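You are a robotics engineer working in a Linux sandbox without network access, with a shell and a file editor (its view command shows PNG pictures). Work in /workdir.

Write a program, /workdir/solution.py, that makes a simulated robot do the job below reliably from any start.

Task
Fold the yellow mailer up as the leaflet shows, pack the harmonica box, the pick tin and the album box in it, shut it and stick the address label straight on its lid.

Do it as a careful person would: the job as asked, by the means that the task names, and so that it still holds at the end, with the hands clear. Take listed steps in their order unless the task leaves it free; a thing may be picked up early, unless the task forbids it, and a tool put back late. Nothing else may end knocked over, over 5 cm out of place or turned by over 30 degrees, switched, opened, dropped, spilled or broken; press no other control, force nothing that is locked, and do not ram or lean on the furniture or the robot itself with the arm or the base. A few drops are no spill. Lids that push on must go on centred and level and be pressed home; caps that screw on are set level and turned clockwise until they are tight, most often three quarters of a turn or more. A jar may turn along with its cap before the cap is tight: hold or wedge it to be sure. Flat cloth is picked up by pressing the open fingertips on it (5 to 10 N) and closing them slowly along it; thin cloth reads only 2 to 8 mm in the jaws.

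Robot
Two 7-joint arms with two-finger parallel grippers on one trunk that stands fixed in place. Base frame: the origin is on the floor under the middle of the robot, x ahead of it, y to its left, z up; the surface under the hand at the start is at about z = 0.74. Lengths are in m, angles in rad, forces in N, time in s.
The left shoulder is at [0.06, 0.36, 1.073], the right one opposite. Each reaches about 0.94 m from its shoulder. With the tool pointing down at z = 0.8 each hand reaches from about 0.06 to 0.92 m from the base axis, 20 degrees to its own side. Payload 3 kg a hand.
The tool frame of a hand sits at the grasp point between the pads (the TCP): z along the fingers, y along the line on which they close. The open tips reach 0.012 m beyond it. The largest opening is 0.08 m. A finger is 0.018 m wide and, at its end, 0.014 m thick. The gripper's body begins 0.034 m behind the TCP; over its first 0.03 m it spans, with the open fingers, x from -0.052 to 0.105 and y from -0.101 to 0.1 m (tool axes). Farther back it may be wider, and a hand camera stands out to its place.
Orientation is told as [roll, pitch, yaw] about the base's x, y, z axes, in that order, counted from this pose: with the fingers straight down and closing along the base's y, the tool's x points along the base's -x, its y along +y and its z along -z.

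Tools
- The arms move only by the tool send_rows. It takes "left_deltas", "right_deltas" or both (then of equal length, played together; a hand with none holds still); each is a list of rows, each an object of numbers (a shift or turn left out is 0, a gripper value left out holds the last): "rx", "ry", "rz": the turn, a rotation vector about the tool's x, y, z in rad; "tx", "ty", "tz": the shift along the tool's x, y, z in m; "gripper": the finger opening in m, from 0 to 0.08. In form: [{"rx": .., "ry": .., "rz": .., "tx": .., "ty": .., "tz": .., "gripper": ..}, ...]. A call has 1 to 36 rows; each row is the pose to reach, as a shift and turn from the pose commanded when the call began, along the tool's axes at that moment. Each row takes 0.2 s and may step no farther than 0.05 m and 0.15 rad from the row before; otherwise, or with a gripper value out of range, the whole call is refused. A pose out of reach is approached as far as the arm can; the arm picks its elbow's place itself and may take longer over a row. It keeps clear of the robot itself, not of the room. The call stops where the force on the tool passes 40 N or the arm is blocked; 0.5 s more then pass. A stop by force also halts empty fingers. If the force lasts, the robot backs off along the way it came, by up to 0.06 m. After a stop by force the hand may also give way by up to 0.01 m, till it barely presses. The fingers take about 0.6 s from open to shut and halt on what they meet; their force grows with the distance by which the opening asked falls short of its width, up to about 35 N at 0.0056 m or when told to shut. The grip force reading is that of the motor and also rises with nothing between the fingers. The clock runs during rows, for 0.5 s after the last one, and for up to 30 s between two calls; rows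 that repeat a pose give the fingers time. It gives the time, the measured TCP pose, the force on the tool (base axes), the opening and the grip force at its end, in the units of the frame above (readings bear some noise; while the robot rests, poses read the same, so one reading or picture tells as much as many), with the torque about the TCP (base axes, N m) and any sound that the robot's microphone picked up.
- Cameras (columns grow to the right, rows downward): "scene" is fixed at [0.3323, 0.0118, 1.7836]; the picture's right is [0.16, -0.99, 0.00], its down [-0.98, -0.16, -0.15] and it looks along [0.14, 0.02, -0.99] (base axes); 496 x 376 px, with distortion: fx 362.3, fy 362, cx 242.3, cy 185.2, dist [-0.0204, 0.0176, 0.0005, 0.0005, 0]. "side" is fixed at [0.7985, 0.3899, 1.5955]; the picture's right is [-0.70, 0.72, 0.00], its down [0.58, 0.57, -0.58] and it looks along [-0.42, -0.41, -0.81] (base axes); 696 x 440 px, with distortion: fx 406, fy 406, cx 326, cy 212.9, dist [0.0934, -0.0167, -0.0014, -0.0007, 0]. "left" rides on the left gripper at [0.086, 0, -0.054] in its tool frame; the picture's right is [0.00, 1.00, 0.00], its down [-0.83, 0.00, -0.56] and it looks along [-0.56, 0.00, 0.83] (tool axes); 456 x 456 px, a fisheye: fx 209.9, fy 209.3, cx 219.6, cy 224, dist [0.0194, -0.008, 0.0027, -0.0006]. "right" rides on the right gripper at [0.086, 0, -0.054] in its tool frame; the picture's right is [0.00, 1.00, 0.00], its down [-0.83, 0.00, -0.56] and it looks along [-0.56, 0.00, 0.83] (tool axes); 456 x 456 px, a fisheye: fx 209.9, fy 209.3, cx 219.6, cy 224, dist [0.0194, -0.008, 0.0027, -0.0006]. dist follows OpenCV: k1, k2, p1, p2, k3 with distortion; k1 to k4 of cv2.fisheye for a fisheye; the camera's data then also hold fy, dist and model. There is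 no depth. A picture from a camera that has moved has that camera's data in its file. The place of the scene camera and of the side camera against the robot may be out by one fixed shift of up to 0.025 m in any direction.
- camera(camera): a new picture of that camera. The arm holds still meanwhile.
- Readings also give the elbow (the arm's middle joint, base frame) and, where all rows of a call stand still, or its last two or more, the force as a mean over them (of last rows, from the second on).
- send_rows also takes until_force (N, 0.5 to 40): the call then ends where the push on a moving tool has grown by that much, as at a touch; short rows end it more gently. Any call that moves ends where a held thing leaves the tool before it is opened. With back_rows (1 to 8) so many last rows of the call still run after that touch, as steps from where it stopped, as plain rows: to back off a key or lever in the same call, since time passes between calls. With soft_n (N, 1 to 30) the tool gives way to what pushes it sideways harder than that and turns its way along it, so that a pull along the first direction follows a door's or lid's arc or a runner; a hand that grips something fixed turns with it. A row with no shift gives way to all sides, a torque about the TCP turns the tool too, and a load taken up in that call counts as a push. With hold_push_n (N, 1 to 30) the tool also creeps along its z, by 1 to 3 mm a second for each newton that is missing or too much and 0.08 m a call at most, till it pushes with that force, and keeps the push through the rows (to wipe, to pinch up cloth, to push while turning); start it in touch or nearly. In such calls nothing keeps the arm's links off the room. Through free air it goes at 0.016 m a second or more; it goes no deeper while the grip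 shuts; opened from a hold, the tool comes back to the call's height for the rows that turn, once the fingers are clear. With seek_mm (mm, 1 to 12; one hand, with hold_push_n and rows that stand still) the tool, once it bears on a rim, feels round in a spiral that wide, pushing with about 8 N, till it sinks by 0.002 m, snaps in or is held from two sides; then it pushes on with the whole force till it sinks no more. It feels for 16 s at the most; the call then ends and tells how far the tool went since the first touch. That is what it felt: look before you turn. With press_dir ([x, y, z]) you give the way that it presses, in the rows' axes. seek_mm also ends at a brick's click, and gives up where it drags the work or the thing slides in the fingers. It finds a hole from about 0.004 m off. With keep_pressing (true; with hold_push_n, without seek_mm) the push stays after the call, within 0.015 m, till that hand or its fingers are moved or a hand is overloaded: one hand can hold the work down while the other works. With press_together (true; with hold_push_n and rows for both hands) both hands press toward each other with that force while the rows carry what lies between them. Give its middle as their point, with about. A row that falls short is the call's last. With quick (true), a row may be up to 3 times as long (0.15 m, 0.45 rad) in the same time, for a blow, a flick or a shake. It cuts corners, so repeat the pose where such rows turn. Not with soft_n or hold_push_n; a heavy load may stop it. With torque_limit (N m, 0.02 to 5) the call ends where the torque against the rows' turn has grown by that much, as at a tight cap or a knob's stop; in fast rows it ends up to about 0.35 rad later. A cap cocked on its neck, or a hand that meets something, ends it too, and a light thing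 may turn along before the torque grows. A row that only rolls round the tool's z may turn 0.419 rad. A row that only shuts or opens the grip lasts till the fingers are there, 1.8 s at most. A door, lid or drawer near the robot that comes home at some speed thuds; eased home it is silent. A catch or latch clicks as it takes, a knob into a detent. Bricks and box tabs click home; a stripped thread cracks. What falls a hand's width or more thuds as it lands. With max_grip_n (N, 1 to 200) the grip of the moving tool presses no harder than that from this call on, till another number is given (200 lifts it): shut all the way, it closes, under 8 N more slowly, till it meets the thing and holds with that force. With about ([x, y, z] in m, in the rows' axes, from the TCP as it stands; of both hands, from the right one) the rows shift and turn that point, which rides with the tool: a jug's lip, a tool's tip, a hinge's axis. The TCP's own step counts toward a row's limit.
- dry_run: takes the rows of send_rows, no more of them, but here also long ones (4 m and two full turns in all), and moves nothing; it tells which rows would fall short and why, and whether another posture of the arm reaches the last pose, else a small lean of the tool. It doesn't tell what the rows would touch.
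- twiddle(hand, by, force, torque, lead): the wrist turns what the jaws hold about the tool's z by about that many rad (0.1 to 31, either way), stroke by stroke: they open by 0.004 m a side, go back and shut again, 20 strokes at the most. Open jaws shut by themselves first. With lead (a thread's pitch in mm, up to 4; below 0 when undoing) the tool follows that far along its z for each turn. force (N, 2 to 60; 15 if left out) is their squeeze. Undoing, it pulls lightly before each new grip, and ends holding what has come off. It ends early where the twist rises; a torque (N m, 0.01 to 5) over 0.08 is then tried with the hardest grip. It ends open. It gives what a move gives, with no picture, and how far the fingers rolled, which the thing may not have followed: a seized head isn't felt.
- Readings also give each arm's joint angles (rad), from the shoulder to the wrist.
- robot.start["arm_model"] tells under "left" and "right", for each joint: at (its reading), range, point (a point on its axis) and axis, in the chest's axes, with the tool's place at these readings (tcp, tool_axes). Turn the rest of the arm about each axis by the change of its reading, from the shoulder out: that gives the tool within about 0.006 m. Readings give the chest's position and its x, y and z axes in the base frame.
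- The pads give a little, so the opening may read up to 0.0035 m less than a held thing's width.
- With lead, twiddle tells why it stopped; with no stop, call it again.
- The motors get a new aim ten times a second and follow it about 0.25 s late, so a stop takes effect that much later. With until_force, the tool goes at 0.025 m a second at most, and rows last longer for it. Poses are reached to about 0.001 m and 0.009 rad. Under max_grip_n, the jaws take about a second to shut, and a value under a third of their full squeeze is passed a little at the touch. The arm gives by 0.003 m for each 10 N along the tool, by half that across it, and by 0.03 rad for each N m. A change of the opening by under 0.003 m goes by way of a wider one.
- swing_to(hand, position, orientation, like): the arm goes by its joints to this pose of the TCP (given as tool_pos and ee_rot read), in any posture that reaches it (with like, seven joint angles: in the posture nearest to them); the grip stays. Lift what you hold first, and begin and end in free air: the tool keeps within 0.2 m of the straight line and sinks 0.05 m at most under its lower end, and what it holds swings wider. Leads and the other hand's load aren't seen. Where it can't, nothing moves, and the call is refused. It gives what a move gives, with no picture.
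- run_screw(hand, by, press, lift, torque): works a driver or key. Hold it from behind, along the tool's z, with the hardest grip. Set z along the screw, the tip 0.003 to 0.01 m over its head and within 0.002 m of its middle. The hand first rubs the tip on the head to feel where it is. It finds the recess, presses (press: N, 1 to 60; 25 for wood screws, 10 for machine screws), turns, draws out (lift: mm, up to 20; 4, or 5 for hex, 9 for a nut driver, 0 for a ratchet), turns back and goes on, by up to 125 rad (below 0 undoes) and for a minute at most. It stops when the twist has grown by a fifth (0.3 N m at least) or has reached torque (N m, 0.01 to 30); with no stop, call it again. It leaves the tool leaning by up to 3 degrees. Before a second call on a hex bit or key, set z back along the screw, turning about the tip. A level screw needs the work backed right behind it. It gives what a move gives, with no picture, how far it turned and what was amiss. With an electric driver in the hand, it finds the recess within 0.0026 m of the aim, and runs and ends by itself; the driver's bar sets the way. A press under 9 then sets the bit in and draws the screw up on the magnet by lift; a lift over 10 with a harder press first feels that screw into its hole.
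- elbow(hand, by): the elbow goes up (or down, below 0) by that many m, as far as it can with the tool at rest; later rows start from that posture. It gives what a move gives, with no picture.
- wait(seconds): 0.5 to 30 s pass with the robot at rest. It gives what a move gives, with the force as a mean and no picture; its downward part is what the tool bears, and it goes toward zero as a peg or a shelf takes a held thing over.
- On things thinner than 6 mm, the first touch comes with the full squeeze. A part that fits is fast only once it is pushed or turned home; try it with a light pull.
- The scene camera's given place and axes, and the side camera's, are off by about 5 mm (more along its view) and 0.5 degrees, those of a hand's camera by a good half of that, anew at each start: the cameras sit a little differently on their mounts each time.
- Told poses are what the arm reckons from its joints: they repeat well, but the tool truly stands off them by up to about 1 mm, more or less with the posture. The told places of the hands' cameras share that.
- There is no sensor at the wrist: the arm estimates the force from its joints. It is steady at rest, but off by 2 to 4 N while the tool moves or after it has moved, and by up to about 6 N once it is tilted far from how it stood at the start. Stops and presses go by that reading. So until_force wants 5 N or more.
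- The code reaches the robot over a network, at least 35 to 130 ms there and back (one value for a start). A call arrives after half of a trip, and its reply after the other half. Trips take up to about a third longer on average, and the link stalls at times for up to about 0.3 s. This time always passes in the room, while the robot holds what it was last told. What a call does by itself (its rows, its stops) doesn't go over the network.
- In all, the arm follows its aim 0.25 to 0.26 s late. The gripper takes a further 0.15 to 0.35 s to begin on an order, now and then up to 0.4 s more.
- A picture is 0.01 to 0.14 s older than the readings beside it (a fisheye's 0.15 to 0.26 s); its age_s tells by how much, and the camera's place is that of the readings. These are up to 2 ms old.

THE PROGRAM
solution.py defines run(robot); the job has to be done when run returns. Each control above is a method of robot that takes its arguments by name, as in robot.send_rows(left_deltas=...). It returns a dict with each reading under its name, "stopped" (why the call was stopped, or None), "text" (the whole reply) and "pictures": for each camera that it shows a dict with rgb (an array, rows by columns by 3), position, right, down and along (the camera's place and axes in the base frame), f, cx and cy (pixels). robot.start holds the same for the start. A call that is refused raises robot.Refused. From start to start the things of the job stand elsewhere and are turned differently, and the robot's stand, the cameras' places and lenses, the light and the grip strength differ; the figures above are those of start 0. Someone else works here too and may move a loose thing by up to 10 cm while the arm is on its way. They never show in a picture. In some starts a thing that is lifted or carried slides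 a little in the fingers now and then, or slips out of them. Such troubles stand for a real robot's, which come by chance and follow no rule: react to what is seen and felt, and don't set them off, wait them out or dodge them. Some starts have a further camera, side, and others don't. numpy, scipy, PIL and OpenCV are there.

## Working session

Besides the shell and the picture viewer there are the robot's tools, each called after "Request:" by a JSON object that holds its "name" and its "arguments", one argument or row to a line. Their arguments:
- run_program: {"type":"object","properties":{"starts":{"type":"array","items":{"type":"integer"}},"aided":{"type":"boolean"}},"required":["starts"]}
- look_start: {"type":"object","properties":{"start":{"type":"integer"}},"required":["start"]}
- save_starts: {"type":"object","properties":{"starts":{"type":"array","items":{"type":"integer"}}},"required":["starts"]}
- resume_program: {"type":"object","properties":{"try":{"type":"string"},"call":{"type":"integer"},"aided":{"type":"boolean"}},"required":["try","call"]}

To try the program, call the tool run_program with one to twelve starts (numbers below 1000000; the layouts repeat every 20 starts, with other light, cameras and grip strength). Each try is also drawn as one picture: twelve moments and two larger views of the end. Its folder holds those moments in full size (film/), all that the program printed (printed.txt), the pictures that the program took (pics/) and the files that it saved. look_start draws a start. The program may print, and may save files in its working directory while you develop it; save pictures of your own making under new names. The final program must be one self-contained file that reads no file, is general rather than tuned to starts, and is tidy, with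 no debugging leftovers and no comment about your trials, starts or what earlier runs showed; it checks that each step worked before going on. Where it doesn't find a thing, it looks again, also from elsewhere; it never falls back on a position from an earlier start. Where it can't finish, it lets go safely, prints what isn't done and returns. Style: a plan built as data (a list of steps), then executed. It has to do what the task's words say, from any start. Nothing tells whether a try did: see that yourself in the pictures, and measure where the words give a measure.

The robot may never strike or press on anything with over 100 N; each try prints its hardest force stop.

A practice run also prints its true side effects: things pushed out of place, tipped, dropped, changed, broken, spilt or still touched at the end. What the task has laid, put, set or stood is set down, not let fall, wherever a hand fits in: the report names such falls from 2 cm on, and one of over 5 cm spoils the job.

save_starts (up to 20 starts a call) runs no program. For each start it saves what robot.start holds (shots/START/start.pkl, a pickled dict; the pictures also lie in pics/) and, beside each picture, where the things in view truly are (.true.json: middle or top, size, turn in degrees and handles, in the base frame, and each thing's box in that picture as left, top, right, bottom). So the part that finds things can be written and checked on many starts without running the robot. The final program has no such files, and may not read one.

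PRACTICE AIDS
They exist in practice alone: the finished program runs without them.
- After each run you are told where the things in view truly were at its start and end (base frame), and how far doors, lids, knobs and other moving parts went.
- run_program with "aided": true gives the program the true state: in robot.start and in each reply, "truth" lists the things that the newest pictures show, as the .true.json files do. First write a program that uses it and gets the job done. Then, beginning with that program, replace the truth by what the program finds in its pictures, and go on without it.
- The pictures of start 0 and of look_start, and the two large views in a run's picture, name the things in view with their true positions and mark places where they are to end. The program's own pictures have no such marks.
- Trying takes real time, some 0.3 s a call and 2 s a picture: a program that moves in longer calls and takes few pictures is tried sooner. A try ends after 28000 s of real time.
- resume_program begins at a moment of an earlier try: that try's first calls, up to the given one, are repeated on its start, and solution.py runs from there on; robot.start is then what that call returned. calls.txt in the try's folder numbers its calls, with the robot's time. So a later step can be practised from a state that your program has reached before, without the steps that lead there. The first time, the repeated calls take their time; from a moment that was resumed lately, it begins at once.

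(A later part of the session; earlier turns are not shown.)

Request:
{"name": "run_program", "arguments": {
  "starts": [0,1,2,3,4,5,6,7,8,9],
  "aided": true
}}

```text
start 0: the program ran to its end; ended at 40 s after 24 calls; force stops 0; side effects: none; picture: runs/029_start0/film.png
truly, at the start (base frame, m): yellow mailer middle [0.486, 0.079, 0.742], turned 138.0 degrees; harmonica box middle [0.305, -0.247, 0.75], turned 3.0 degrees; yellow mailer inside top [0.483, 0.076, 0.743], turned 138.0 degrees; pick tin middle [0.629, -0.18, 0.748], turned 91.0 degrees; album box middle [0.439, -0.325, 0.748], turned 93.0 degrees; address label middle [0.527, 0.345, 0.815], turned -90.0 degrees; yellow mailer right front ear middle [0.465, 0.22, 0.742], turned to -0.0 degrees (shut 90.0, open 0.0); yellow mailer front wall middle [0.548, 0.147, 0.742], turned to -0.0 degrees (shut 90.0, open 0.0); yellow mailer right outer wall middle [0.394, 0.162, 0.742], turned to 0.0 degrees (shut 90.0, open 0.0); label feeder middle [0.566, 0.345, 0.777], turned -90.0 degrees; yellow mailer right wall top middle [0.365, 0.188, 0.742], turned to -0.0 degrees (shut 90.0, open 0.0); yellow mailer right inner wall middle [0.337, 0.214, 0.742], turned to -0.0 degrees (shut 90.0, open 0.0); yellow mailer right back ear middle [0.344, 0.086, 0.742], turned to -0.0 degrees (shut 90.0, open 0.0); yellow mailer left front ear middle [0.628, 0.072, 0.742], turned to -0.0 degrees (shut 90.0, open 0.0); yellow mailer back wall middle [0.424, 0.011, 0.742], turned to -0.0 degrees (shut 90.0, open 0.0); yellow mailer left outer wall middle [0.578, -0.004, 0.742], turned to 0.0 degrees (shut 90.0, open 0.0)
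truly, at the end (base frame, m): yellow mailer middle [0.486, 0.079, 0.742], turned 138.0 degrees; harmonica box middle [0.305, -0.247, 0.75], turned 3.0 degrees; yellow mailer inside top [0.483, 0.076, 0.743], turned 138.0 degrees; pick tin middle [0.629, -0.18, 0.748], turned 91.0 degrees; album box middle [0.439, -0.325, 0.748], turned 93.0 degrees; address label middle [0.527, 0.345, 0.815], turned -90.0 degrees; yellow mailer left lid wing middle [0.44, -0.125, 0.742], turned to -0.0 degrees (shut 90.0, open 0.0); yellow mailer tuck flap middle [0.305, -0.12, 0.741], turned to 0.0 degrees (shut 90.0, open 0.0); label feeder middle [0.566, 0.345, 0.777], turned -90.0 degrees; yellow mailer left back ear middle [0.507, -0.062, 0.742], turned to -0.0 degrees (shut 90.0, open 0.0); yellow mailer right front ear middle [0.465, 0.22, 0.742], turned to -0.0 degrees (shut 90.0, open 0.0); yellow mailer lid middle [0.363, -0.056, 0.742], turned to -0.0 degrees (shut 90.0, open 0.0); folded blue t-shirt middle [0.4, 0.51, 0.771], turned -89.0 degrees; yellow mailer right inner wall middle [0.337, 0.214, 0.742], turned to -0.0 degrees (shut 90.0, open 0.0); yellow mailer right wall top middle [0.365, 0.188, 0.742], turned to -0.0 degrees (shut 90.0, open 0.0); yellow mailer right outer wall middle [0.394, 0.162, 0.742], turned to 0.0 degrees (shut 90.0, open 0.0)
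truly, parts that move: yellow mailer right front ear turns from 90 (shut) to 0 (open) degrees: -0 at the start, -0 to -0 on the way, -0 at the end; yellow mailer front wall turns from 90 (shut) to 0 (open) degrees: -0 at the start, -0 to -0 on the way, -0 at the end; yellow mailer right outer wall turns from 90 (shut) to 0 (open) degrees: 0 at the start, 0 to 0 on the way, 0 at the end; yellow mailer right wall top turns from 90 (shut) to 0 (open) degrees: -0 at the start, -0 to -0 on the way, -0 at the end; yellow mailer right inner wall turns from 90 (shut) to 0 (open) degrees: -0 at the start, -0 to -0 on the way, -0 at the end; yellow mailer right back ear turns from 90 (shut) to 0 (open) degrees: -0 at the start, -0 to -0 on the way, -0 at the end; yellow mailer left front ear turns from 90 (shut) to 0 (open) degrees: -0 at the start, -0 to -0 on the way, -0 at the end; yellow mailer back wall turns from 90 (shut) to 0 (open) degrees: -0 at the start, -0 to -0 on the way, -0 at the end

start 1: the program ran to its end; ended at 38 s after 24 calls; force stops 0; side effects: none; picture: runs/029_start1/film.png
truly, at the start (base frame, m): yellow mailer middle [0.459, 0.009, 0.742], turned -38.0 degrees; harmonica box middle [0.386, -0.168, 0.75], turned -25.0 degrees; yellow mailer inside top [0.461, 0.012, 0.743], turned -38.0 degrees; pick tin middle [0.546, -0.204, 0.748], turned -79.0 degrees; album box middle [0.712, -0.227, 0.748], turned 42.0 degrees; address label middle [0.636, 0.344, 0.815], turned -70.0 degrees; yellow mailer right front ear middle [0.489, -0.131, 0.742], turned to -0.0 degrees (shut 90.0, open 0.0); yellow mailer right inner wall middle [0.617, -0.116, 0.742], turned to -0.0 degrees (shut 90.0, open 0.0); yellow mailer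 right wall top middle [0.586, -0.092, 0.742], turned to -0.0 degrees (shut 90.0, open 0.0); yellow mailer right outer wall middle [0.556, -0.068, 0.742], turned to 0.0 degrees (shut 90.0, open 0.0); yellow mailer front wall middle [0.402, -0.063, 0.742], turned to -0.0 degrees (shut 90.0, open 0.0); yellow mailer back wall middle [0.516, 0.081, 0.742], turned to -0.0 degrees (shut 90.0, open 0.0); yellow mailer lid middle [0.571, 0.152, 0.742], turned to -0.0 degrees (shut 90.0, open 0.0); yellow mailer right back ear middle [0.601, 0.012, 0.742], turned to -0.0 degrees (shut 90.0, open 0.0); yellow mailer left lid wing middle [0.49, 0.216, 0.742], turned to -0.0 degrees (shut 90.0, open 0.0); yellow mailer left back ear middle [0.428, 0.148, 0.742], turned to -0.0 degrees (shut 90.0, open 0.0)
truly, at the end (base frame, m): yellow mailer middle [0.459, 0.009, 0.742], turned -38.0 degrees; harmonica box middle [0.386, -0.168, 0.75], turned -25.0 degrees; yellow mailer inside top [0.461, 0.012, 0.743], turned -38.0 degrees; pick tin middle [0.546, -0.204, 0.748], turned -79.0 degrees; album box middle [0.712, -0.227, 0.748], turned 42.0 degrees; address label middle [0.636, 0.344, 0.815], turned -70.0 degrees; yellow mailer right inner wall middle [0.617, -0.116, 0.742], turned to -0.0 degrees (shut 90.0, open 0.0); yellow mailer right wall top middle [0.586, -0.092, 0.742], turned to -0.0 degrees (shut 90.0, open 0.0); yellow mailer right outer wall middle [0.556, -0.068, 0.742], turned to 0.0 degrees (shut 90.0, open 0.0); yellow mailer right front ear middle [0.489, -0.131, 0.742], turned to -0.0 degrees (shut 90.0, open 0.0); yellow mailer right back ear middle [0.601, 0.012, 0.742], turned to -0.0 degrees (shut 90.0, open 0.0); yellow mailer left lid wing middle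 [0.49, 0.216, 0.742], turned to -0.0 degrees (shut 90.0, open 0.0); label feeder middle [0.672, 0.357, 0.777], turned -70.0 degrees; yellow mailer left back ear middle [0.428, 0.148, 0.742], turned to -0.0 degrees (shut 90.0, open 0.0); folded blue t-shirt middle [0.45, 0.56, 0.771], turned -89.0 degrees; yellow mailer right lid wing middle [0.652, 0.088, 0.742], turned to -0.0 degrees (shut 90.0, open 0.0)
truly, parts that move: yellow mailer right front ear turns from 90 (shut) to 0 (open) degrees: -0 at the start, -0 to -0 on the way, -0 at the end; yellow mailer right inner wall turns from 90 (shut) to 0 (open) degrees: -0 at the start, -0 to -0 on the way, -0 at the end; yellow mailer right wall top turns from 90 (shut) to 0 (open) degrees: -0 at the start, -0 to -0 on the way, -0 at the end; yellow mailer right outer wall turns from 90 (shut) to 0 (open) degrees: 0 at the start, 0 to 0 on the way, 0 at the end; yellow mailer front wall turns from 90 (shut) to 0 (open) degrees: -0 at the start, -0 to -0 on the way, -0 at the end; yellow mailer back wall turns from 90 (shut) to 0 (open) degrees: -0 at the start, -0 to -0 on the way, -0 at the end; yellow mailer lid turns from 90 (shut) to 0 (open) degrees: -0 at the start, -0 to -0 on the way, -0 at the end; yellow mailer right back ear turns from 90 (shut) to 0 (open) degrees: -0 at the start, -0 to -0 on the way, -0 at the end

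start 2: the program ran to its end; ended at 38 s after 24 calls; force stops 0; side effects: none; picture: runs/029_start2/film.png
truly, at the start (base frame, m): yellow mailer middle [0.391, -0.049, 0.742], turned -60.0 degrees; harmonica box middle [0.348, -0.404, 0.75], turned 33.0 degrees; yellow mailer inside top [0.394, -0.047, 0.743], turned -60.0 degrees; pick tin middle [0.615, -0.41, 0.748], turned -127.0 degrees; album box middle [0.47, -0.348, 0.748], turned 33.0 degrees; address label middle [0.542, 0.223, 0.815], turned -87.0 degrees; yellow mailer back wall middle [0.471, -0.003, 0.742], turned to -0.0 degrees (shut 90.0, open 0.0); yellow mailer lid middle [0.549, 0.042, 0.742], turned to -0.0 degrees (shut 90.0, open 0.0); yellow mailer right inner wall middle [0.49, -0.224, 0.742], turned to -0.0 degrees (shut 90.0, open 0.0); yellow mailer right back ear middle [0.524, -0.1, 0.742], turned to -0.0 degrees (shut 90.0, open 0.0); yellow mailer left back ear middle [0.415, 0.092, 0.742], turned to -0.0 degrees (shut 90.0, open 0.0); yellow mailer right lid wing middle [0.6, -0.048, 0.742], turned to -0.0 degrees (shut 90.0, open 0.0); yellow mailer left lid wing middle [0.498, 0.131, 0.742], turned to -0.0 degrees (shut 90.0, open 0.0); yellow mailer right wall top middle [0.471, -0.19, 0.742], turned to -0.0 degrees (shut 90.0, open 0.0); yellow mailer right outer wall middle [0.452, -0.157, 0.742], turned to 0.0 degrees (shut 90.0, open 0.0); yellow mailer tuck flap middle [0.624, 0.084, 0.741], turned to 0.0 degrees (shut 90.0, open 0.0)
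truly, at the end (base frame, m): yellow mailer middle [0.391, -0.049, 0.742], turned -60.0 degrees; harmonica box middle [0.348, -0.404, 0.75], turned 33.0 degrees; yellow mailer inside top [0.394, -0.047, 0.743], turned -60.0 degrees; pick tin middle [0.615, -0.41, 0.748], turned -127.0 degrees; album box middle [0.47, -0.348, 0.748], turned 33.0 degrees; address label middle [0.542, 0.223, 0.815], turned -87.0 degrees; yellow mailer right inner wall middle [0.49, -0.224, 0.742], turned to -0.0 degrees (shut 90.0, open 0.0); yellow mailer right wall top middle [0.471, -0.19, 0.742], turned to -0.0 degrees (shut 90.0, open 0.0); yellow mailer right front ear middle [0.367, -0.19, 0.742], turned to -0.0 degrees (shut 90.0, open 0.0); yellow mailer right outer wall middle [0.452, -0.157, 0.742], turned to 0.0 degrees (shut 90.0, open 0.0); folded blue t-shirt middle [0.4, 0.41, 0.771], turned -89.0 degrees; yellow mailer right back ear middle [0.524, -0.1, 0.742], turned to -0.0 degrees (shut 90.0, open 0.0); folded blue t-shirt middle [0.41, 0.414, 0.75], turned -91.0 degrees; label feeder middle [0.58, 0.225, 0.777], turned -87.0 degrees; yellow mailer front wall middle [0.311, -0.094, 0.742], turned to -0.0 degrees (shut 90.0, open 0.0); yellow mailer right lid wing middle [0.6, -0.048, 0.742], turned to -0.0 degrees (shut 90.0, open 0.0)
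truly, parts that move: yellow mailer back wall turns from 90 (shut) to 0 (open) degrees: -0 at the start, -0 to -0 on the way, -0 at the end; yellow mailer lid turns from 90 (shut) to 0 (open) degrees: -0 at the start, -0 to -0 on the way, -0 at the end; yellow mailer right inner wall turns from 90 (shut) to 0 (open) degrees: -0 at the start, -0 to -0 on the way, -0 at the end; yellow mailer right back ear turns from 90 (shut) to 0 (open) degrees: -0 at the start, -0 to -0 on the way, -0 at the end; yellow mailer left back ear turns from 90 (shut) to 0 (open) degrees: -0 at the start, -0 to -0 on the way, -0 at the end; yellow mailer right lid wing turns from 90 (shut) to 0 (open) degrees: -0 at the start, -0 to -0 on the way, -0 at the end; yellow mailer left lid wing turns from 90 (shut) to 0 (open) degrees: -0 at the start, -0 to -0 on the way, -0 at the end; yellow mailer right wall top turns from 90 (shut) to 0 (open) degrees: -0 at the start, -0 to -0 on the way, -0 at the end

start 3: the program ran to its end; ended at 43 s after 24 calls; force stops 0; side effects: none; picture: runs/029_start3/film.png
truly, at the start (base frame, m): yellow mailer middle [0.516, -0.026, 0.742], turned -126.0 degrees; harmonica box middle [0.535, -0.255, 0.75], turned -48.0 degrees; yellow mailer inside top [0.519, -0.028, 0.743], turned -126.0 degrees; pick tin middle [0.701, -0.116, 0.751], turned -154.0 degrees; album box middle [0.653, -0.228, 0.751], turned 143.0 degrees; address label middle [0.692, 0.309, 0.815], turned -102.0 degrees; yellow mailer right inner wall middle [0.399, -0.189, 0.741], turned to 0.0 degrees (shut 90.0, open 0.0); yellow mailer right wall top middle [0.421, -0.158, 0.741], turned to -0.0 degrees (shut 90.0, open 0.0); yellow mailer right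 back ear middle [0.525, -0.168, 0.741], turned to 0.0 degrees (shut 90.0, open 0.0); yellow mailer left front ear middle [0.506, 0.116, 0.741], turned to -0.0 degrees (shut 90.0, open 0.0); yellow mailer right outer wall middle [0.444, -0.127, 0.741], turned to -0.0 degrees (shut 90.0, open 0.0); yellow mailer left inner wall middle [0.633, 0.137, 0.741], turned to -0.0 degrees (shut 90.0, open 0.0); yellow mailer left wall top middle [0.611, 0.106, 0.741], turned to -0.0 degrees (shut 90.0, open 0.0); yellow mailer left outer wall middle [0.588, 0.075, 0.742], turned to -0.0 degrees (shut 90.0, open 0.0); yellow mailer right lid wing middle [0.604, -0.216, 0.741], turned to 0.0 degrees (shut 90.0, open 0.0); label feeder middle [0.731, 0.301, 0.777], turned -102.0 degrees
truly, at the end (base frame, m): yellow mailer middle [0.516, -0.026, 0.742], turned -126.0 degrees; harmonica box middle [0.535, -0.255, 0.75], turned -48.0 degrees; yellow mailer inside top [0.519, -0.028, 0.743], turned -126.0 degrees; pick tin middle [0.701, -0.116, 0.751], turned -154.0 degrees; album box middle [0.653, -0.228, 0.751], turned 143.0 degrees; address label middle [0.692, 0.309, 0.815], turned -102.0 degrees; yellow mailer right lid wing middle [0.604, -0.216, 0.741], turned to 0.0 degrees (shut 90.0, open 0.0); yellow mailer tuck flap middle [0.735, -0.183, 0.741], turned to 0.0 degrees (shut 90.0, open 0.0); yellow mailer lid middle [0.664, -0.132, 0.741], turned to -0.0 degrees (shut 90.0, open 0.0); yellow mailer right back ear middle [0.525, -0.168, 0.741], turned to 0.0 degrees (shut 90.0, open 0.0); yellow mailer back wall middle [0.591, -0.08, 0.741], turned to -0.0 degrees (shut 90.0, open 0.0); yellow mailer left lid wing middle [0.724, -0.048, 0.741], turned to 0.0 degrees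 (shut 90.0, open 0.0); yellow mailer right outer wall middle [0.444, -0.127, 0.741], turned to -0.0 degrees (shut 90.0, open 0.0); yellow mailer left back ear middle [0.654, 0.011, 0.741], turned to 0.0 degrees (shut 90.0, open 0.0); yellow mailer right wall top middle [0.421, -0.158, 0.741], turned to -0.0 degrees (shut 90.0, open 0.0); yellow mailer right inner wall middle [0.399, -0.189, 0.741], turned to 0.0 degrees (shut 90.0, open 0.0)
truly, parts that move: yellow mailer right inner wall turns from 90 (shut) to 0 (open) degrees: 0 at the start, 0 to 0 on the way, 0 at the end; yellow mailer right wall top turns from 90 (shut) to 0 (open) degrees: -0 at the start, -0 to -0 on the way, -0 at the end; yellow mailer right back ear turns from 90 (shut) to 0 (open) degrees: 0 at the start, 0 to 0 on the way, 0 at the end; yellow mailer left front ear turns from 90 (shut) to 0 (open) degrees: -0 at the start, -0 to -0 on the way, -0 at the end; yellow mailer right outer wall turns from 90 (shut) to 0 (open) degrees: -0 at the start, -0 to -0 on the way, -0 at the end; yellow mailer left inner wall turns from 90 (shut) to 0 (open) degrees: -0 at the start, -0 to -0 on the way, -0 at the end; yellow mailer left wall top turns from 90 (shut) to 0 (open) degrees: -0 at the start, -0 to -0 on the way, -0 at the end; yellow mailer left outer wall turns from 90 (shut) to 0 (open) degrees: -0 at the start, -0 to -0 on the way, -0 at the end

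start 4: the program ran to its end; ended at 39 s after 24 calls; force stops 0; side effects: none; picture: runs/029_start4/film.png
truly, at the start (base frame, m): yellow mailer middle [0.411, -0.015, 0.742], turned -78.0 degrees; harmonica box middle [0.45, -0.306, 0.75], turned -100.0 degrees; yellow mailer inside top [0.415, -0.015, 0.743], turned -78.0 degrees; pick tin middle [0.27, -0.259, 0.748], turned -56.0 degrees; album box middle [0.363, -0.315, 0.748], turned 69.0 degrees; address label middle [0.587, 0.274, 0.815], turned -105.0 degrees; label feeder middle [0.624, 0.264, 0.777], turned -105.0 degrees; yellow mailer left lid wing middle [0.568, 0.124, 0.742], turned to -0.0 degrees (shut 90.0, open 0.0); yellow mailer left back ear middle [0.477, 0.111, 0.742], turned to -0.0 degrees (shut 90.0, open 0.0); yellow mailer right inner wall middle [0.454, -0.212, 0.742], turned to 0.0 degrees (shut 90.0, open 0.0); yellow mailer lid middle [0.59, 0.023, 0.742], turned to -0.0 degrees (shut 90.0, open 0.0); yellow mailer tuck flap middle [0.674, 0.041, 0.741], turned to 0.0 degrees (shut 90.0, open 0.0); yellow mailer right wall top middle [0.446, -0.175, 0.742], turned to 0.0 degrees (shut 90.0, open 0.0); yellow mailer back wall middle [0.502, 0.004, 0.742], turned to -0.0 degrees (shut 90.0, open 0.0); yellow mailer left outer wall middle [0.385, 0.106, 0.742], turned to 0.0 degrees (shut 90.0, open 0.0); yellow mailer left wall top middle [0.377, 0.144, 0.742], turned to -0.0 degrees (shut 90.0, open 0.0)
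truly, at the end (base frame, m): yellow mailer middle [0.411, -0.015, 0.742], turned -78.0 degrees; harmonica box middle [0.45, -0.306, 0.75], turned -100.0 degrees; yellow mailer inside top [0.415, -0.015, 0.743], turned -78.0 degrees; pick tin middle [0.27, -0.259, 0.748], turned -56.0 degrees; album box middle [0.363, -0.315, 0.748], turned 69.0 degrees; address label middle [0.587, 0.274, 0.815], turned -105.0 degrees; yellow mailer right inner wall middle [0.454, -0.212, 0.742], turned to 0.0 degrees (shut 90.0, open 0.0); yellow mailer right wall top middle [0.446, -0.175, 0.742], turned to 0.0 degrees (shut 90.0, open 0.0); yellow mailer right front ear middle [0.346, -0.142, 0.742], turned to -0.0 degrees (shut 90.0, open 0.0); yellow mailer right outer wall middle [0.438, -0.137, 0.742], turned to -0.0 degrees (shut 90.0, open 0.0); folded blue t-shirt middle [0.4, 0.46, 0.771], turned -89.0 degrees; yellow mailer right back ear middle [0.523, -0.104, 0.742], turned to -0.0 degrees (shut 90.0, open 0.0); yellow mailer front wall middle [0.322, -0.035, 0.742], turned to -0.0 degrees (shut 90.0, open 0.0); folded blue t-shirt middle [0.41, 0.465, 0.75], turned -91.0 degrees; label feeder middle [0.624, 0.264, 0.777], turned -105.0 degrees; yellow mailer left inner wall middle [0.369, 0.181, 0.742], turned to -0.0 degrees (shut 90.0, open 0.0)
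truly, parts that move: yellow mailer left lid wing turns from 90 (shut) to 0 (open) degrees: -0 at the start, -0 to -0 on the way, -0 at the end; yellow mailer left back ear turns from 90 (shut) to 0 (open) degrees: -0 at the start, -0 to -0 on the way, -0 at the end; yellow mailer right inner wall turns from 90 (shut) to 0 (open) degrees: 0 at the start, 0 to 0 on the way, 0 at the end; yellow mailer lid turns from 90 (shut) to 0 (open) degrees: -0 at the start, -0 to -0 on the way, -0 at the end; yellow mailer tuck flap turns from 90 (shut) to 0 (open) degrees: 0 at the start, 0 to 0 on the way, 0 at the end; yellow mailer right wall top turns from 90 (shut) to 0 (open) degrees: 0 at the start, 0 to 0 on the way, 0 at the end; yellow mailer back wall turns from 90 (shut) to 0 (open) degrees: -0 at the start, -0 to -0 on the way, -0 at the end; yellow mailer left outer wall turns from 90 (shut) to 0 (open) degrees: 0 at the start, 0 to 0 on the way, 0 at the end

start 5: the program ran to its end; ended at 37 s after 24 calls; force stops 0; side effects: none; picture: runs/029_start5/film.png
truly, at the start (base frame, m): yellow mailer middle [0.469, -0.06, 0.741], turned -79.0 degrees; harmonica box middle [0.501, -0.264, 0.753], turned -2.0 degrees; yellow mailer inside top [0.473, -0.059, 0.743], turned -79.0 degrees; pick tin middle [0.604, -0.207, 0.748], turned -173.0 degrees; album box middle [0.703, -0.24, 0.748], turned -152.0 degrees; address label middle [0.684, 0.32, 0.815], turned -66.0 degrees; yellow mailer right inner wall middle [0.508, -0.257, 0.741], turned to 0.0 degrees (shut 90.0, open 0.0); yellow mailer right wall top middle [0.501, -0.22, 0.741], turned to 0.0 degrees (shut 90.0, open 0.0); yellow mailer right outer wall middle [0.493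, -0.182, 0.741], turned to -0.0 degrees (shut 90.0, open 0.0); yellow mailer right front ear middle [0.402, -0.186, 0.741], turned to -0.0 degrees (shut 90.0, open 0.0); label feeder middle [0.719, 0.336, 0.777], turned -66.0 degrees; yellow mailer left lid wing middle [0.627, 0.077, 0.741], turned to 0.0 degrees (shut 90.0, open 0.0); yellow mailer right back ear middle [0.579, -0.15, 0.741], turned to -0.0 degrees (shut 90.0, open 0.0); yellow mailer left back ear middle [0.536, 0.066, 0.741], turned to 0.0 degrees (shut 90.0, open 0.0); leaflet middle [0.92, 0.105, 0.873], turned -91.0 degrees; yellow mailer front wall middle [0.379, -0.078, 0.741], turned to 0.0 degrees (shut 90.0, open 0.0)
truly, at the end (base frame, m): yellow mailer middle [0.469, -0.06, 0.741], turned -79.0 degrees; harmonica box middle [0.501, -0.264, 0.753], turned -2.0 degrees; yellow mailer inside top [0.473, -0.059, 0.743], turned -79.0 degrees; pick tin middle [0.604, -0.207, 0.748], turned -173.0 degrees; album box middle [0.703, -0.24, 0.748], turned -152.0 degrees; address label middle [0.684, 0.32, 0.815], turned -66.0 degrees; yellow mailer right lid wing middle [0.668, -0.125, 0.741], turned to 0.0 degrees (shut 90.0, open 0.0); yellow mailer right back ear middle [0.579, -0.15, 0.741], turned to -0.0 degrees (shut 90.0, open 0.0); yellow mailer right inner wall middle [0.508, -0.257, 0.741], turned to 0.0 degrees (shut 90.0, open 0.0); yellow mailer right wall top middle [0.501, -0.22, 0.741], turned to 0.0 degrees (shut 90.0, open 0.0); yellow mailer right outer wall middle [0.493, -0.182, 0.741], turned to -0.0 degrees (shut 90.0, open 0.0); yellow mailer lid middle [0.648, -0.024, 0.741], turned to -0.0 degrees (shut 90.0, open 0.0); yellow mailer tuck flap middle [0.733, -0.007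, 0.741], turned to -0.0 degrees (shut 90.0, open 0.0); yellow mailer back wall middle [0.559, -0.042, 0.741], turned to -0.0 degrees (shut 90.0, open 0.0); folded blue t-shirt middle [0.45, 0.51, 0.771], turned -89.0 degrees; yellow mailer right front ear middle [0.402, -0.186, 0.741], turned to -0.0 degrees (shut 90.0, open 0.0)
truly, parts that move: yellow mailer right inner wall turns from 90 (shut) to 0 (open) degrees: 0 at the start, 0 to 0 on the way, 0 at the end; yellow mailer right wall top turns from 90 (shut) to 0 (open) degrees: 0 at the start, 0 to 0 on the way, 0 at the end; yellow mailer right outer wall turns from 90 (shut) to 0 (open) degrees: -0 at the start, -0 to -0 on the way, -0 at the end; yellow mailer right front ear turns from 90 (shut) to 0 (open) degrees: -0 at the start, -0 to -0 on the way, -0 at the end; yellow mailer left lid wing turns from 90 (shut) to 0 (open) degrees: 0 at the start, 0 to 0 on the way, 0 at the end; yellow mailer right back ear turns from 90 (shut) to 0 (open) degrees: -0 at the start, -0 to -0 on the way, -0 at the end; yellow mailer left back ear turns from 90 (shut) to 0 (open) degrees: 0 at the start, 0 to 0 on the way, 0 at the end; yellow mailer front wall turns from 90 (shut) to 0 (open) degrees: 0 at the start, 0 to 0 on the way, 0 at the end

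start 6: the program ran to its end; ended at 43 s after 24 calls; force stops 0; side effects: none; picture: runs/029_start6/film.png
truly, at the start (base frame, m): yellow mailer middle [0.372, 0.004, 0.742], turned -77.0 degrees; harmonica box middle [0.613, -0.15, 0.75], turned 16.0 degrees; yellow mailer inside top [0.376, 0.004, 0.743], turned -77.0 degrees; pick tin middle [0.328, -0.285, 0.748], turned -117.0 degrees; album box middle [0.627, -0.249, 0.748], turned -71.0 degrees; address label middle [0.598, 0.3, 0.815], turned -66.0 degrees; yellow mailer left lid wing middle [0.526, 0.146, 0.742], turned to -0.0 degrees (shut 90.0, open 0.0); yellow mailer lid middle [0.549, 0.045, 0.742], turned to -0.0 degrees (shut 90.0, open 0.0); yellow mailer left back ear middle [0.435, 0.131, 0.742], turned to -0.0 degrees (shut 90.0, open 0.0); yellow mailer back wall middle [0.462, 0.025, 0.742], turned to -0.0 degrees (shut 90.0, open 0.0); yellow mailer tuck flap middle [0.634, 0.065, 0.741], turned to 0.0 degrees (shut 90.0, open 0.0); label feeder middle [0.634, 0.316, 0.777], turned -66.0 degrees; yellow mailer left outer wall middle [0.344, 0.124, 0.742], turned to 0.0 degrees (shut 90.0, open 0.0); yellow mailer right lid wing middle [0.573, -0.056, 0.742], turned to -0.0 degrees (shut 90.0, open 0.0); yellow mailer left wall top middle [0.335, 0.162, 0.742], turned to -0.0 degrees (shut 90.0, open 0.0); yellow mailer right inner wall middle [0.418, -0.192, 0.742], turned to -0.0 degrees (shut 90.0, open 0.0)
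truly, at the end (base frame, m): yellow mailer middle [0.372, 0.004, 0.742], turned -77.0 degrees; harmonica box middle [0.613, -0.15, 0.75], turned 16.0 degrees; yellow mailer inside top [0.376, 0.004, 0.743], turned -77.0 degrees; pick tin middle [0.328, -0.285, 0.748], turned -117.0 degrees; album box middle [0.627, -0.249, 0.748], turned -71.0 degrees; address label middle [0.598, 0.3, 0.815], turned -66.0 degrees; yellow mailer right lid wing middle [0.573, -0.056, 0.742], turned to -0.0 degrees (shut 90.0, open 0.0); yellow mailer right inner wall middle [0.418, -0.192, 0.742], turned to -0.0 degrees (shut 90.0, open 0.0); yellow mailer right back ear middle [0.485, -0.083, 0.742], turned to -0.0 degrees (shut 90.0, open 0.0); yellow mailer right wall top middle [0.409, -0.155, 0.742], turned to -0.0 degrees (shut 90.0, open 0.0); yellow mailer right outer wall middle [0.4, -0.117, 0.742], turned to 0.0 degrees (shut 90.0, open 0.0); label feeder middle [0.634, 0.316, 0.777], turned -66.0 degrees; folded blue t-shirt middle [0.4, 0.51, 0.771], turned -89.0 degrees; yellow mailer lid middle [0.549, 0.045, 0.742], turned to -0.0 degrees (shut 90.0, open 0.0); folded blue t-shirt middle [0.41, 0.515, 0.75], turned -91.0 degrees; leaflet middle [0.886, -0.042, 0.873], turned -88.0 degrees
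truly, parts that move: yellow mailer left lid wing turns from 90 (shut) to 0 (open) degrees: -0 at the start, -0 to -0 on the way, -0 at the end; yellow mailer lid turns from 90 (shut) to 0 (open) degrees: -0 at the start, -0 to -0 on the way, -0 at the end; yellow mailer left back ear turns from 90 (shut) to 0 (open) degrees: -0 at the start, -0 to -0 on the way, -0 at the end; yellow mailer back wall turns from 90 (shut) to 0 (open) degrees: -0 at the start, -0 to -0 on the way, -0 at the end; yellow mailer tuck flap turns from 90 (shut) to 0 (open) degrees: 0 at the start, 0 to 0 on the way, 0 at the end; yellow mailer left outer wall turns from 90 (shut) to 0 (open) degrees: 0 at the start, 0 to 0 on the way, 0 at the end; yellow mailer right lid wing turns from 90 (shut) to 0 (open) degrees: -0 at the start, -0 to -0 on the way, -0 at the end; yellow mailer left wall top turns from 90 (shut) to 0 (open) degrees: -0 at the start, -0 to -0 on the way, -0 at the end

start 7: the program ran to its end; ended at 40 s after 24 calls; force stops 0; side effects: none; picture: runs/029_start7/film.png
truly, at the start (base frame, m): yellow mailer middle [0.49, -0.028, 0.742], turned -89.0 degrees; harmonica box middle [0.5, -0.288, 0.752], turned -164.0 degrees; yellow mailer inside top [0.494, -0.028, 0.743], turned -89.0 degrees; pick tin middle [0.346, -0.234, 0.748], turned 135.0 degrees; album box middle [0.612, -0.252, 0.748], turned 78.0 degrees; address label middle [0.595, 0.294, 0.815], turned -113.0 degrees; label feeder middle [0.631, 0.279, 0.777], turned -113.0 degrees; yellow mailer left lid wing middle [0.671, 0.078, 0.741], turned to 0.0 degrees (shut 90.0, open 0.0); yellow mailer left back ear middle [0.579, 0.083, 0.741], turned to 0.0 degrees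 (shut 90.0, open 0.0); leaflet middle [0.897, 0.099, 0.873], turned -80.0 degrees; yellow mailer right inner wall middle [0.493, -0.229, 0.741], turned to -0.0 degrees (shut 90.0, open 0.0); yellow mailer lid middle [0.672, -0.026, 0.741], turned to -0.0 degrees (shut 90.0, open 0.0); yellow mailer left wall top middle [0.488, 0.134, 0.742], turned to -0.0 degrees (shut 90.0, open 0.0); yellow mailer left inner wall middle [0.487, 0.173, 0.742], turned to -0.0 degrees (shut 90.0, open 0.0); yellow mailer right wall top middle [0.492, -0.191, 0.742], turned to -0.0 degrees (shut 90.0, open 0.0); yellow mailer left outer wall middle [0.488, 0.096, 0.742], turned to -0.0 degrees (shut 90.0, open 0.0)
truly, at the end (base frame, m): yellow mailer middle [0.49, -0.028, 0.742], turned -89.0 degrees; harmonica box middle [0.5, -0.288, 0.752], turned -164.0 degrees; yellow mailer inside top [0.494, -0.028, 0.743], turned -89.0 degrees; pick tin middle [0.346, -0.234, 0.748], turned 135.0 degrees; album box middle [0.612, -0.252, 0.748], turned 78.0 degrees; address label middle [0.595, 0.294, 0.815], turned -113.0 degrees; yellow mailer right back ear middle [0.582, -0.137, 0.741], turned to 0.0 degrees (shut 90.0, open 0.0); yellow mailer right inner wall middle [0.493, -0.229, 0.741], turned to -0.0 degrees (shut 90.0, open 0.0); yellow mailer right wall top middle [0.492, -0.191, 0.742], turned to -0.0 degrees (shut 90.0, open 0.0); yellow mailer right lid wing middle [0.674, -0.129, 0.741], turned to 0.0 degrees (shut 90.0, open 0.0); yellow mailer right outer wall middle [0.492, -0.152, 0.742], turned to 0.0 degrees (shut 90.0, open 0.0); yellow mailer back wall middle [0.582, -0.027, 0.741], turned to 0.0 degrees (shut 90.0, open 0.0); yellow mailer lid middle [0.672,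 -0.026, 0.741], turned to -0.0 degrees (shut 90.0, open 0.0); yellow mailer right front ear middle [0.401, -0.14, 0.742], turned to -0.0 degrees (shut 90.0, open 0.0); yellow mailer tuck flap middle [0.759, -0.024, 0.741], turned to -0.0 degrees (shut 90.0, open 0.0); folded blue t-shirt middle [0.45, 0.51, 0.771], turned -89.0 degrees
truly, parts that move: yellow mailer left lid wing turns from 90 (shut) to 0 (open) degrees: 0 at the start, 0 to 0 on the way, 0 at the end; yellow mailer left back ear turns from 90 (shut) to 0 (open) degrees: 0 at the start, 0 to 0 on the way, 0 at the end; yellow mailer right inner wall turns from 90 (shut) to 0 (open) degrees: -0 at the start, -0 to -0 on the way, -0 at the end; yellow mailer lid turns from 90 (shut) to 0 (open) degrees: -0 at the start, -0 to -0 on the way, -0 at the end; yellow mailer left wall top turns from 90 (shut) to 0 (open) degrees: -0 at the start, -0 to -0 on the way, -0 at the end; yellow mailer left inner wall turns from 90 (shut) to 0 (open) degrees: -0 at the start, -0 to -0 on the way, -0 at the end; yellow mailer right wall top turns from 90 (shut) to 0 (open) degrees: -0 at the start, -0 to -0 on the way, -0 at the end; yellow mailer left outer wall turns from 90 (shut) to 0 (open) degrees: -0 at the start, -0 to -0 on the way, -0 at the end

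start 8: the program ran to its end; ended at 39 s after 24 calls; force stops 0; side effects: none; picture: runs/029_start8/film.png
truly, at the start (base frame, m): yellow mailer middle [0.405, 0.011, 0.741], turned -77.0 degrees; harmonica box middle [0.384, -0.247, 0.75], turned 91.0 degrees; yellow mailer inside top [0.409, 0.012, 0.743], turned -77.0 degrees; pick tin middle [0.498, -0.278, 0.748], turned -19.0 degrees; album box middle [0.676, -0.143, 0.748], turned 86.0 degrees; address label middle [0.644, 0.381, 0.815], turned -63.0 degrees; yellow mailer right inner wall middle [0.451, -0.185, 0.741], turned to 0.0 degrees (shut 90.0, open 0.0); yellow mailer right wall top middle [0.442, -0.147, 0.741], turned to 0.0 degrees (shut 90.0, open 0.0); yellow mailer left lid wing middle [0.559, 0.153, 0.741], turned to 0.0 degrees (shut 90.0, open 0.0); yellow mailer right outer wall middle [0.434, -0.109, 0.741], turned to -0.0 degrees (shut 90.0, open 0.0); yellow mailer right back ear middle [0.519, -0.075, 0.741], turned to 0.0 degrees (shut 90.0, open 0.0); yellow mailer lid middle [0.583, 0.053, 0.741], turned to -0.0 degrees (shut 90.0, open 0.0); yellow mailer left back ear middle [0.469, 0.139, 0.741], turned to 0.0 degrees (shut 90.0, open 0.0); yellow mailer tuck flap middle [0.668, 0.072, 0.741], turned to -0.0 degrees (shut 90.0, open 0.0); yellow mailer right front ear middle [0.342, -0.117, 0.741], turned to -0.0 degrees (shut 90.0, open 0.0); yellow mailer back wall middle [0.495, 0.032, 0.741], turned to -0.0 degrees (shut 90.0, open 0.0)
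truly, at the end (base frame, m): yellow mailer middle [0.405, 0.011, 0.741], turned -77.0 degrees; harmonica box middle [0.384, -0.247, 0.75], turned 91.0 degrees; yellow mailer inside top [0.409, 0.012, 0.743], turned -77.0 degrees; pick tin middle [0.498, -0.278, 0.748], turned -19.0 degrees; album box middle [0.676, -0.143, 0.748], turned 86.0 degrees; address label middle [0.644, 0.381, 0.815], turned -63.0 degrees; yellow mailer right lid wing middle [0.606, -0.048, 0.741], turned to 0.0 degrees (shut 90.0, open 0.0); yellow mailer right back ear middle [0.519, -0.075, 0.741], turned to 0.0 degrees (shut 90.0, open 0.0); yellow mailer tuck flap middle [0.668, 0.072, 0.741], turned to -0.0 degrees (shut 90.0, open 0.0); yellow mailer lid middle [0.583, 0.053, 0.741], turned to -0.0 degrees (shut 90.0, open 0.0); yellow mailer right inner wall middle [0.451, -0.185, 0.741], turned to 0.0 degrees (shut 90.0, open 0.0); yellow mailer right wall top middle [0.442, -0.147, 0.741], turned to 0.0 degrees (shut 90.0, open 0.0); yellow mailer right outer wall middle [0.434, -0.109, 0.741], turned to -0.0 degrees (shut 90.0, open 0.0); yellow mailer back wall middle [0.495, 0.032, 0.741], turned to -0.0 degrees (shut 90.0, open 0.0); leaflet middle [0.892, 0.036, 0.873], turned -97.0 degrees; yellow mailer left inner wall middle [0.36, 0.207, 0.741], turned to 0.0 degrees (shut 90.0, open 0.0)
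truly, parts that move: yellow mailer right inner wall turns from 90 (shut) to 0 (open) degrees: 0 at the start, 0 to 0 on the way, 0 at the end; yellow mailer right wall top turns from 90 (shut) to 0 (open) degrees: 0 at the start, 0 to 0 on the way, 0 at the end; yellow mailer left lid wing turns from 90 (shut) to 0 (open) degrees: 0 at the start, 0 to 0 on the way, 0 at the end; yellow mailer right outer wall turns from 90 (shut) to 0 (open) degrees: -0 at the start, -0 to -0 on the way, -0 at the end; yellow mailer right back ear turns from 90 (shut) to 0 (open) degrees: 0 at the start, 0 to 0 on the way, 0 at the end; yellow mailer lid turns from 90 (shut) to 0 (open) degrees: -0 at the start, -0 to -0 on the way, -0 at the end; yellow mailer left back ear turns from 90 (shut) to 0 (open) degrees: 0 at the start, 0 to 0 on the way, 0 at the end; yellow mailer tuck flap turns from 90 (shut) to 0 (open) degrees: -0 at the start, -0 to -0 on the way, -0 at the end

start 9: the program ran to its end; ended at 37 s after 24 calls; force stops 0; side effects: none; picture: runs/029_start9/film.png
truly, at the start (base frame, m): yellow mailer middle [0.471, 0.091, 0.742], turned -97.0 degrees; harmonica box middle [0.318, -0.183, 0.75], turned 88.0 degrees; yellow mailer inside top [0.475, 0.09, 0.743], turned -97.0 degrees; pick tin middle [0.459, -0.188, 0.748], turned -125.0 degrees; album box middle [0.38, -0.203, 0.748], turned -91.0 degrees; address label middle [0.638, 0.314, 0.815], turned -70.0 degrees; yellow mailer left wall top middle [0.492, 0.252, 0.742], turned to -0.0 degrees (shut 90.0, open 0.0); yellow mailer left inner wall middle [0.496, 0.29, 0.742], turned to -0.0 degrees (shut 90.0, open 0.0); yellow mailer left outer wall middle [0.487, 0.214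, 0.742], turned to 0.0 degrees (shut 90.0, open 0.0); yellow mailer right inner wall middle [0.446, -0.109, 0.742], turned to -0.0 degrees (shut 90.0, open 0.0); yellow mailer left back ear middle [0.575, 0.189, 0.742], turned to -0.0 degrees (shut 90.0, open 0.0); yellow mailer right back ear middle [0.548, -0.03, 0.742], turned to -0.0 degrees (shut 90.0, open 0.0); label feeder middle [0.674, 0.327, 0.777], turned -70.0 degrees; yellow mailer right lid wing middle [0.639, -0.035, 0.742], turned to -0.0 degrees (shut 90.0, open 0.0); yellow mailer right wall top middle [0.451, -0.071, 0.742], turned to -0.0 degrees (shut 90.0, open 0.0); yellow mailer left front ear middle [0.395, 0.211, 0.742], turned to -0.0 degrees (shut 90.0, open 0.0)
truly, at the end (base frame, m): yellow mailer middle [0.471, 0.091, 0.742], turned -97.0 degrees; harmonica box middle [0.318, -0.183, 0.75], turned 88.0 degrees; yellow mailer inside top [0.475, 0.09, 0.743], turned -97.0 degrees; pick tin middle [0.459, -0.188, 0.748], turned -125.0 degrees; album box middle [0.38, -0.203, 0.748], turned -91.0 degrees; address label middle [0.638, 0.314, 0.815], turned -70.0 degrees; yellow mailer right inner wall middle [0.446, -0.109, 0.742], turned to -0.0 degrees (shut 90.0, open 0.0); yellow mailer right wall top middle [0.451, -0.071, 0.742], turned to -0.0 degrees (shut 90.0, open 0.0); yellow mailer right outer wall middle [0.456, -0.032, 0.742], turned to 0.0 degrees (shut 90.0, open 0.0); yellow mailer right front ear middle [0.368, -0.007, 0.742], turned to -0.0 degrees (shut 90.0, open 0.0); yellow mailer right back ear middle [0.548, -0.03, 0.742], turned to -0.0 degrees (shut 90.0, open 0.0); yellow mailer left inner wall middle [0.496, 0.29, 0.742], turned to -0.0 degrees (shut 90.0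, open 0.0); yellow mailer left wall top middle [0.492, 0.252, 0.742], turned to -0.0 degrees (shut 90.0, open 0.0); yellow mailer left outer wall middle [0.487, 0.214, 0.742], turned to 0.0 degrees (shut 90.0, open 0.0); yellow mailer left front ear middle [0.395, 0.211, 0.742], turned to -0.0 degrees (shut 90.0, open 0.0); yellow mailer front wall middle [0.38, 0.102, 0.742], turned to -0.0 degrees (shut 90.0, open 0.0)
truly, parts that move: yellow mailer left wall top turns from 90 (shut) to 0 (open) degrees: -0 at the start, -0 to -0 on the way, -0 at the end; yellow mailer left inner wall turns from 90 (shut) to 0 (open) degrees: -0 at the start, -0 to -0 on the way, -0 at the end; yellow mailer left outer wall turns from 90 (shut) to 0 (open) degrees: 0 at the start, 0 to 0 on the way, 0 at the end; yellow mailer right inner wall turns from 90 (shut) to 0 (open) degrees: -0 at the start, -0 to -0 on the way, -0 at the end; yellow mailer left back ear turns from 90 (shut) to 0 (open) degrees: -0 at the start, -0 to -0 on the way, -0 at the end; yellow mailer right back ear turns from 90 (shut) to 0 (open) degrees: -0 at the start, -0 to -0 on the way, -0 at the end; yellow mailer right lid wing turns from 90 (shut) to 0 (open) degrees: -0 at the start, -0 to -0 on the way, -0 at the end; yellow mailer right wall top turns from 90 (shut) to 0 (open) degrees: -0 at the start, -0 to -0 on the way, -0 at the end
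```

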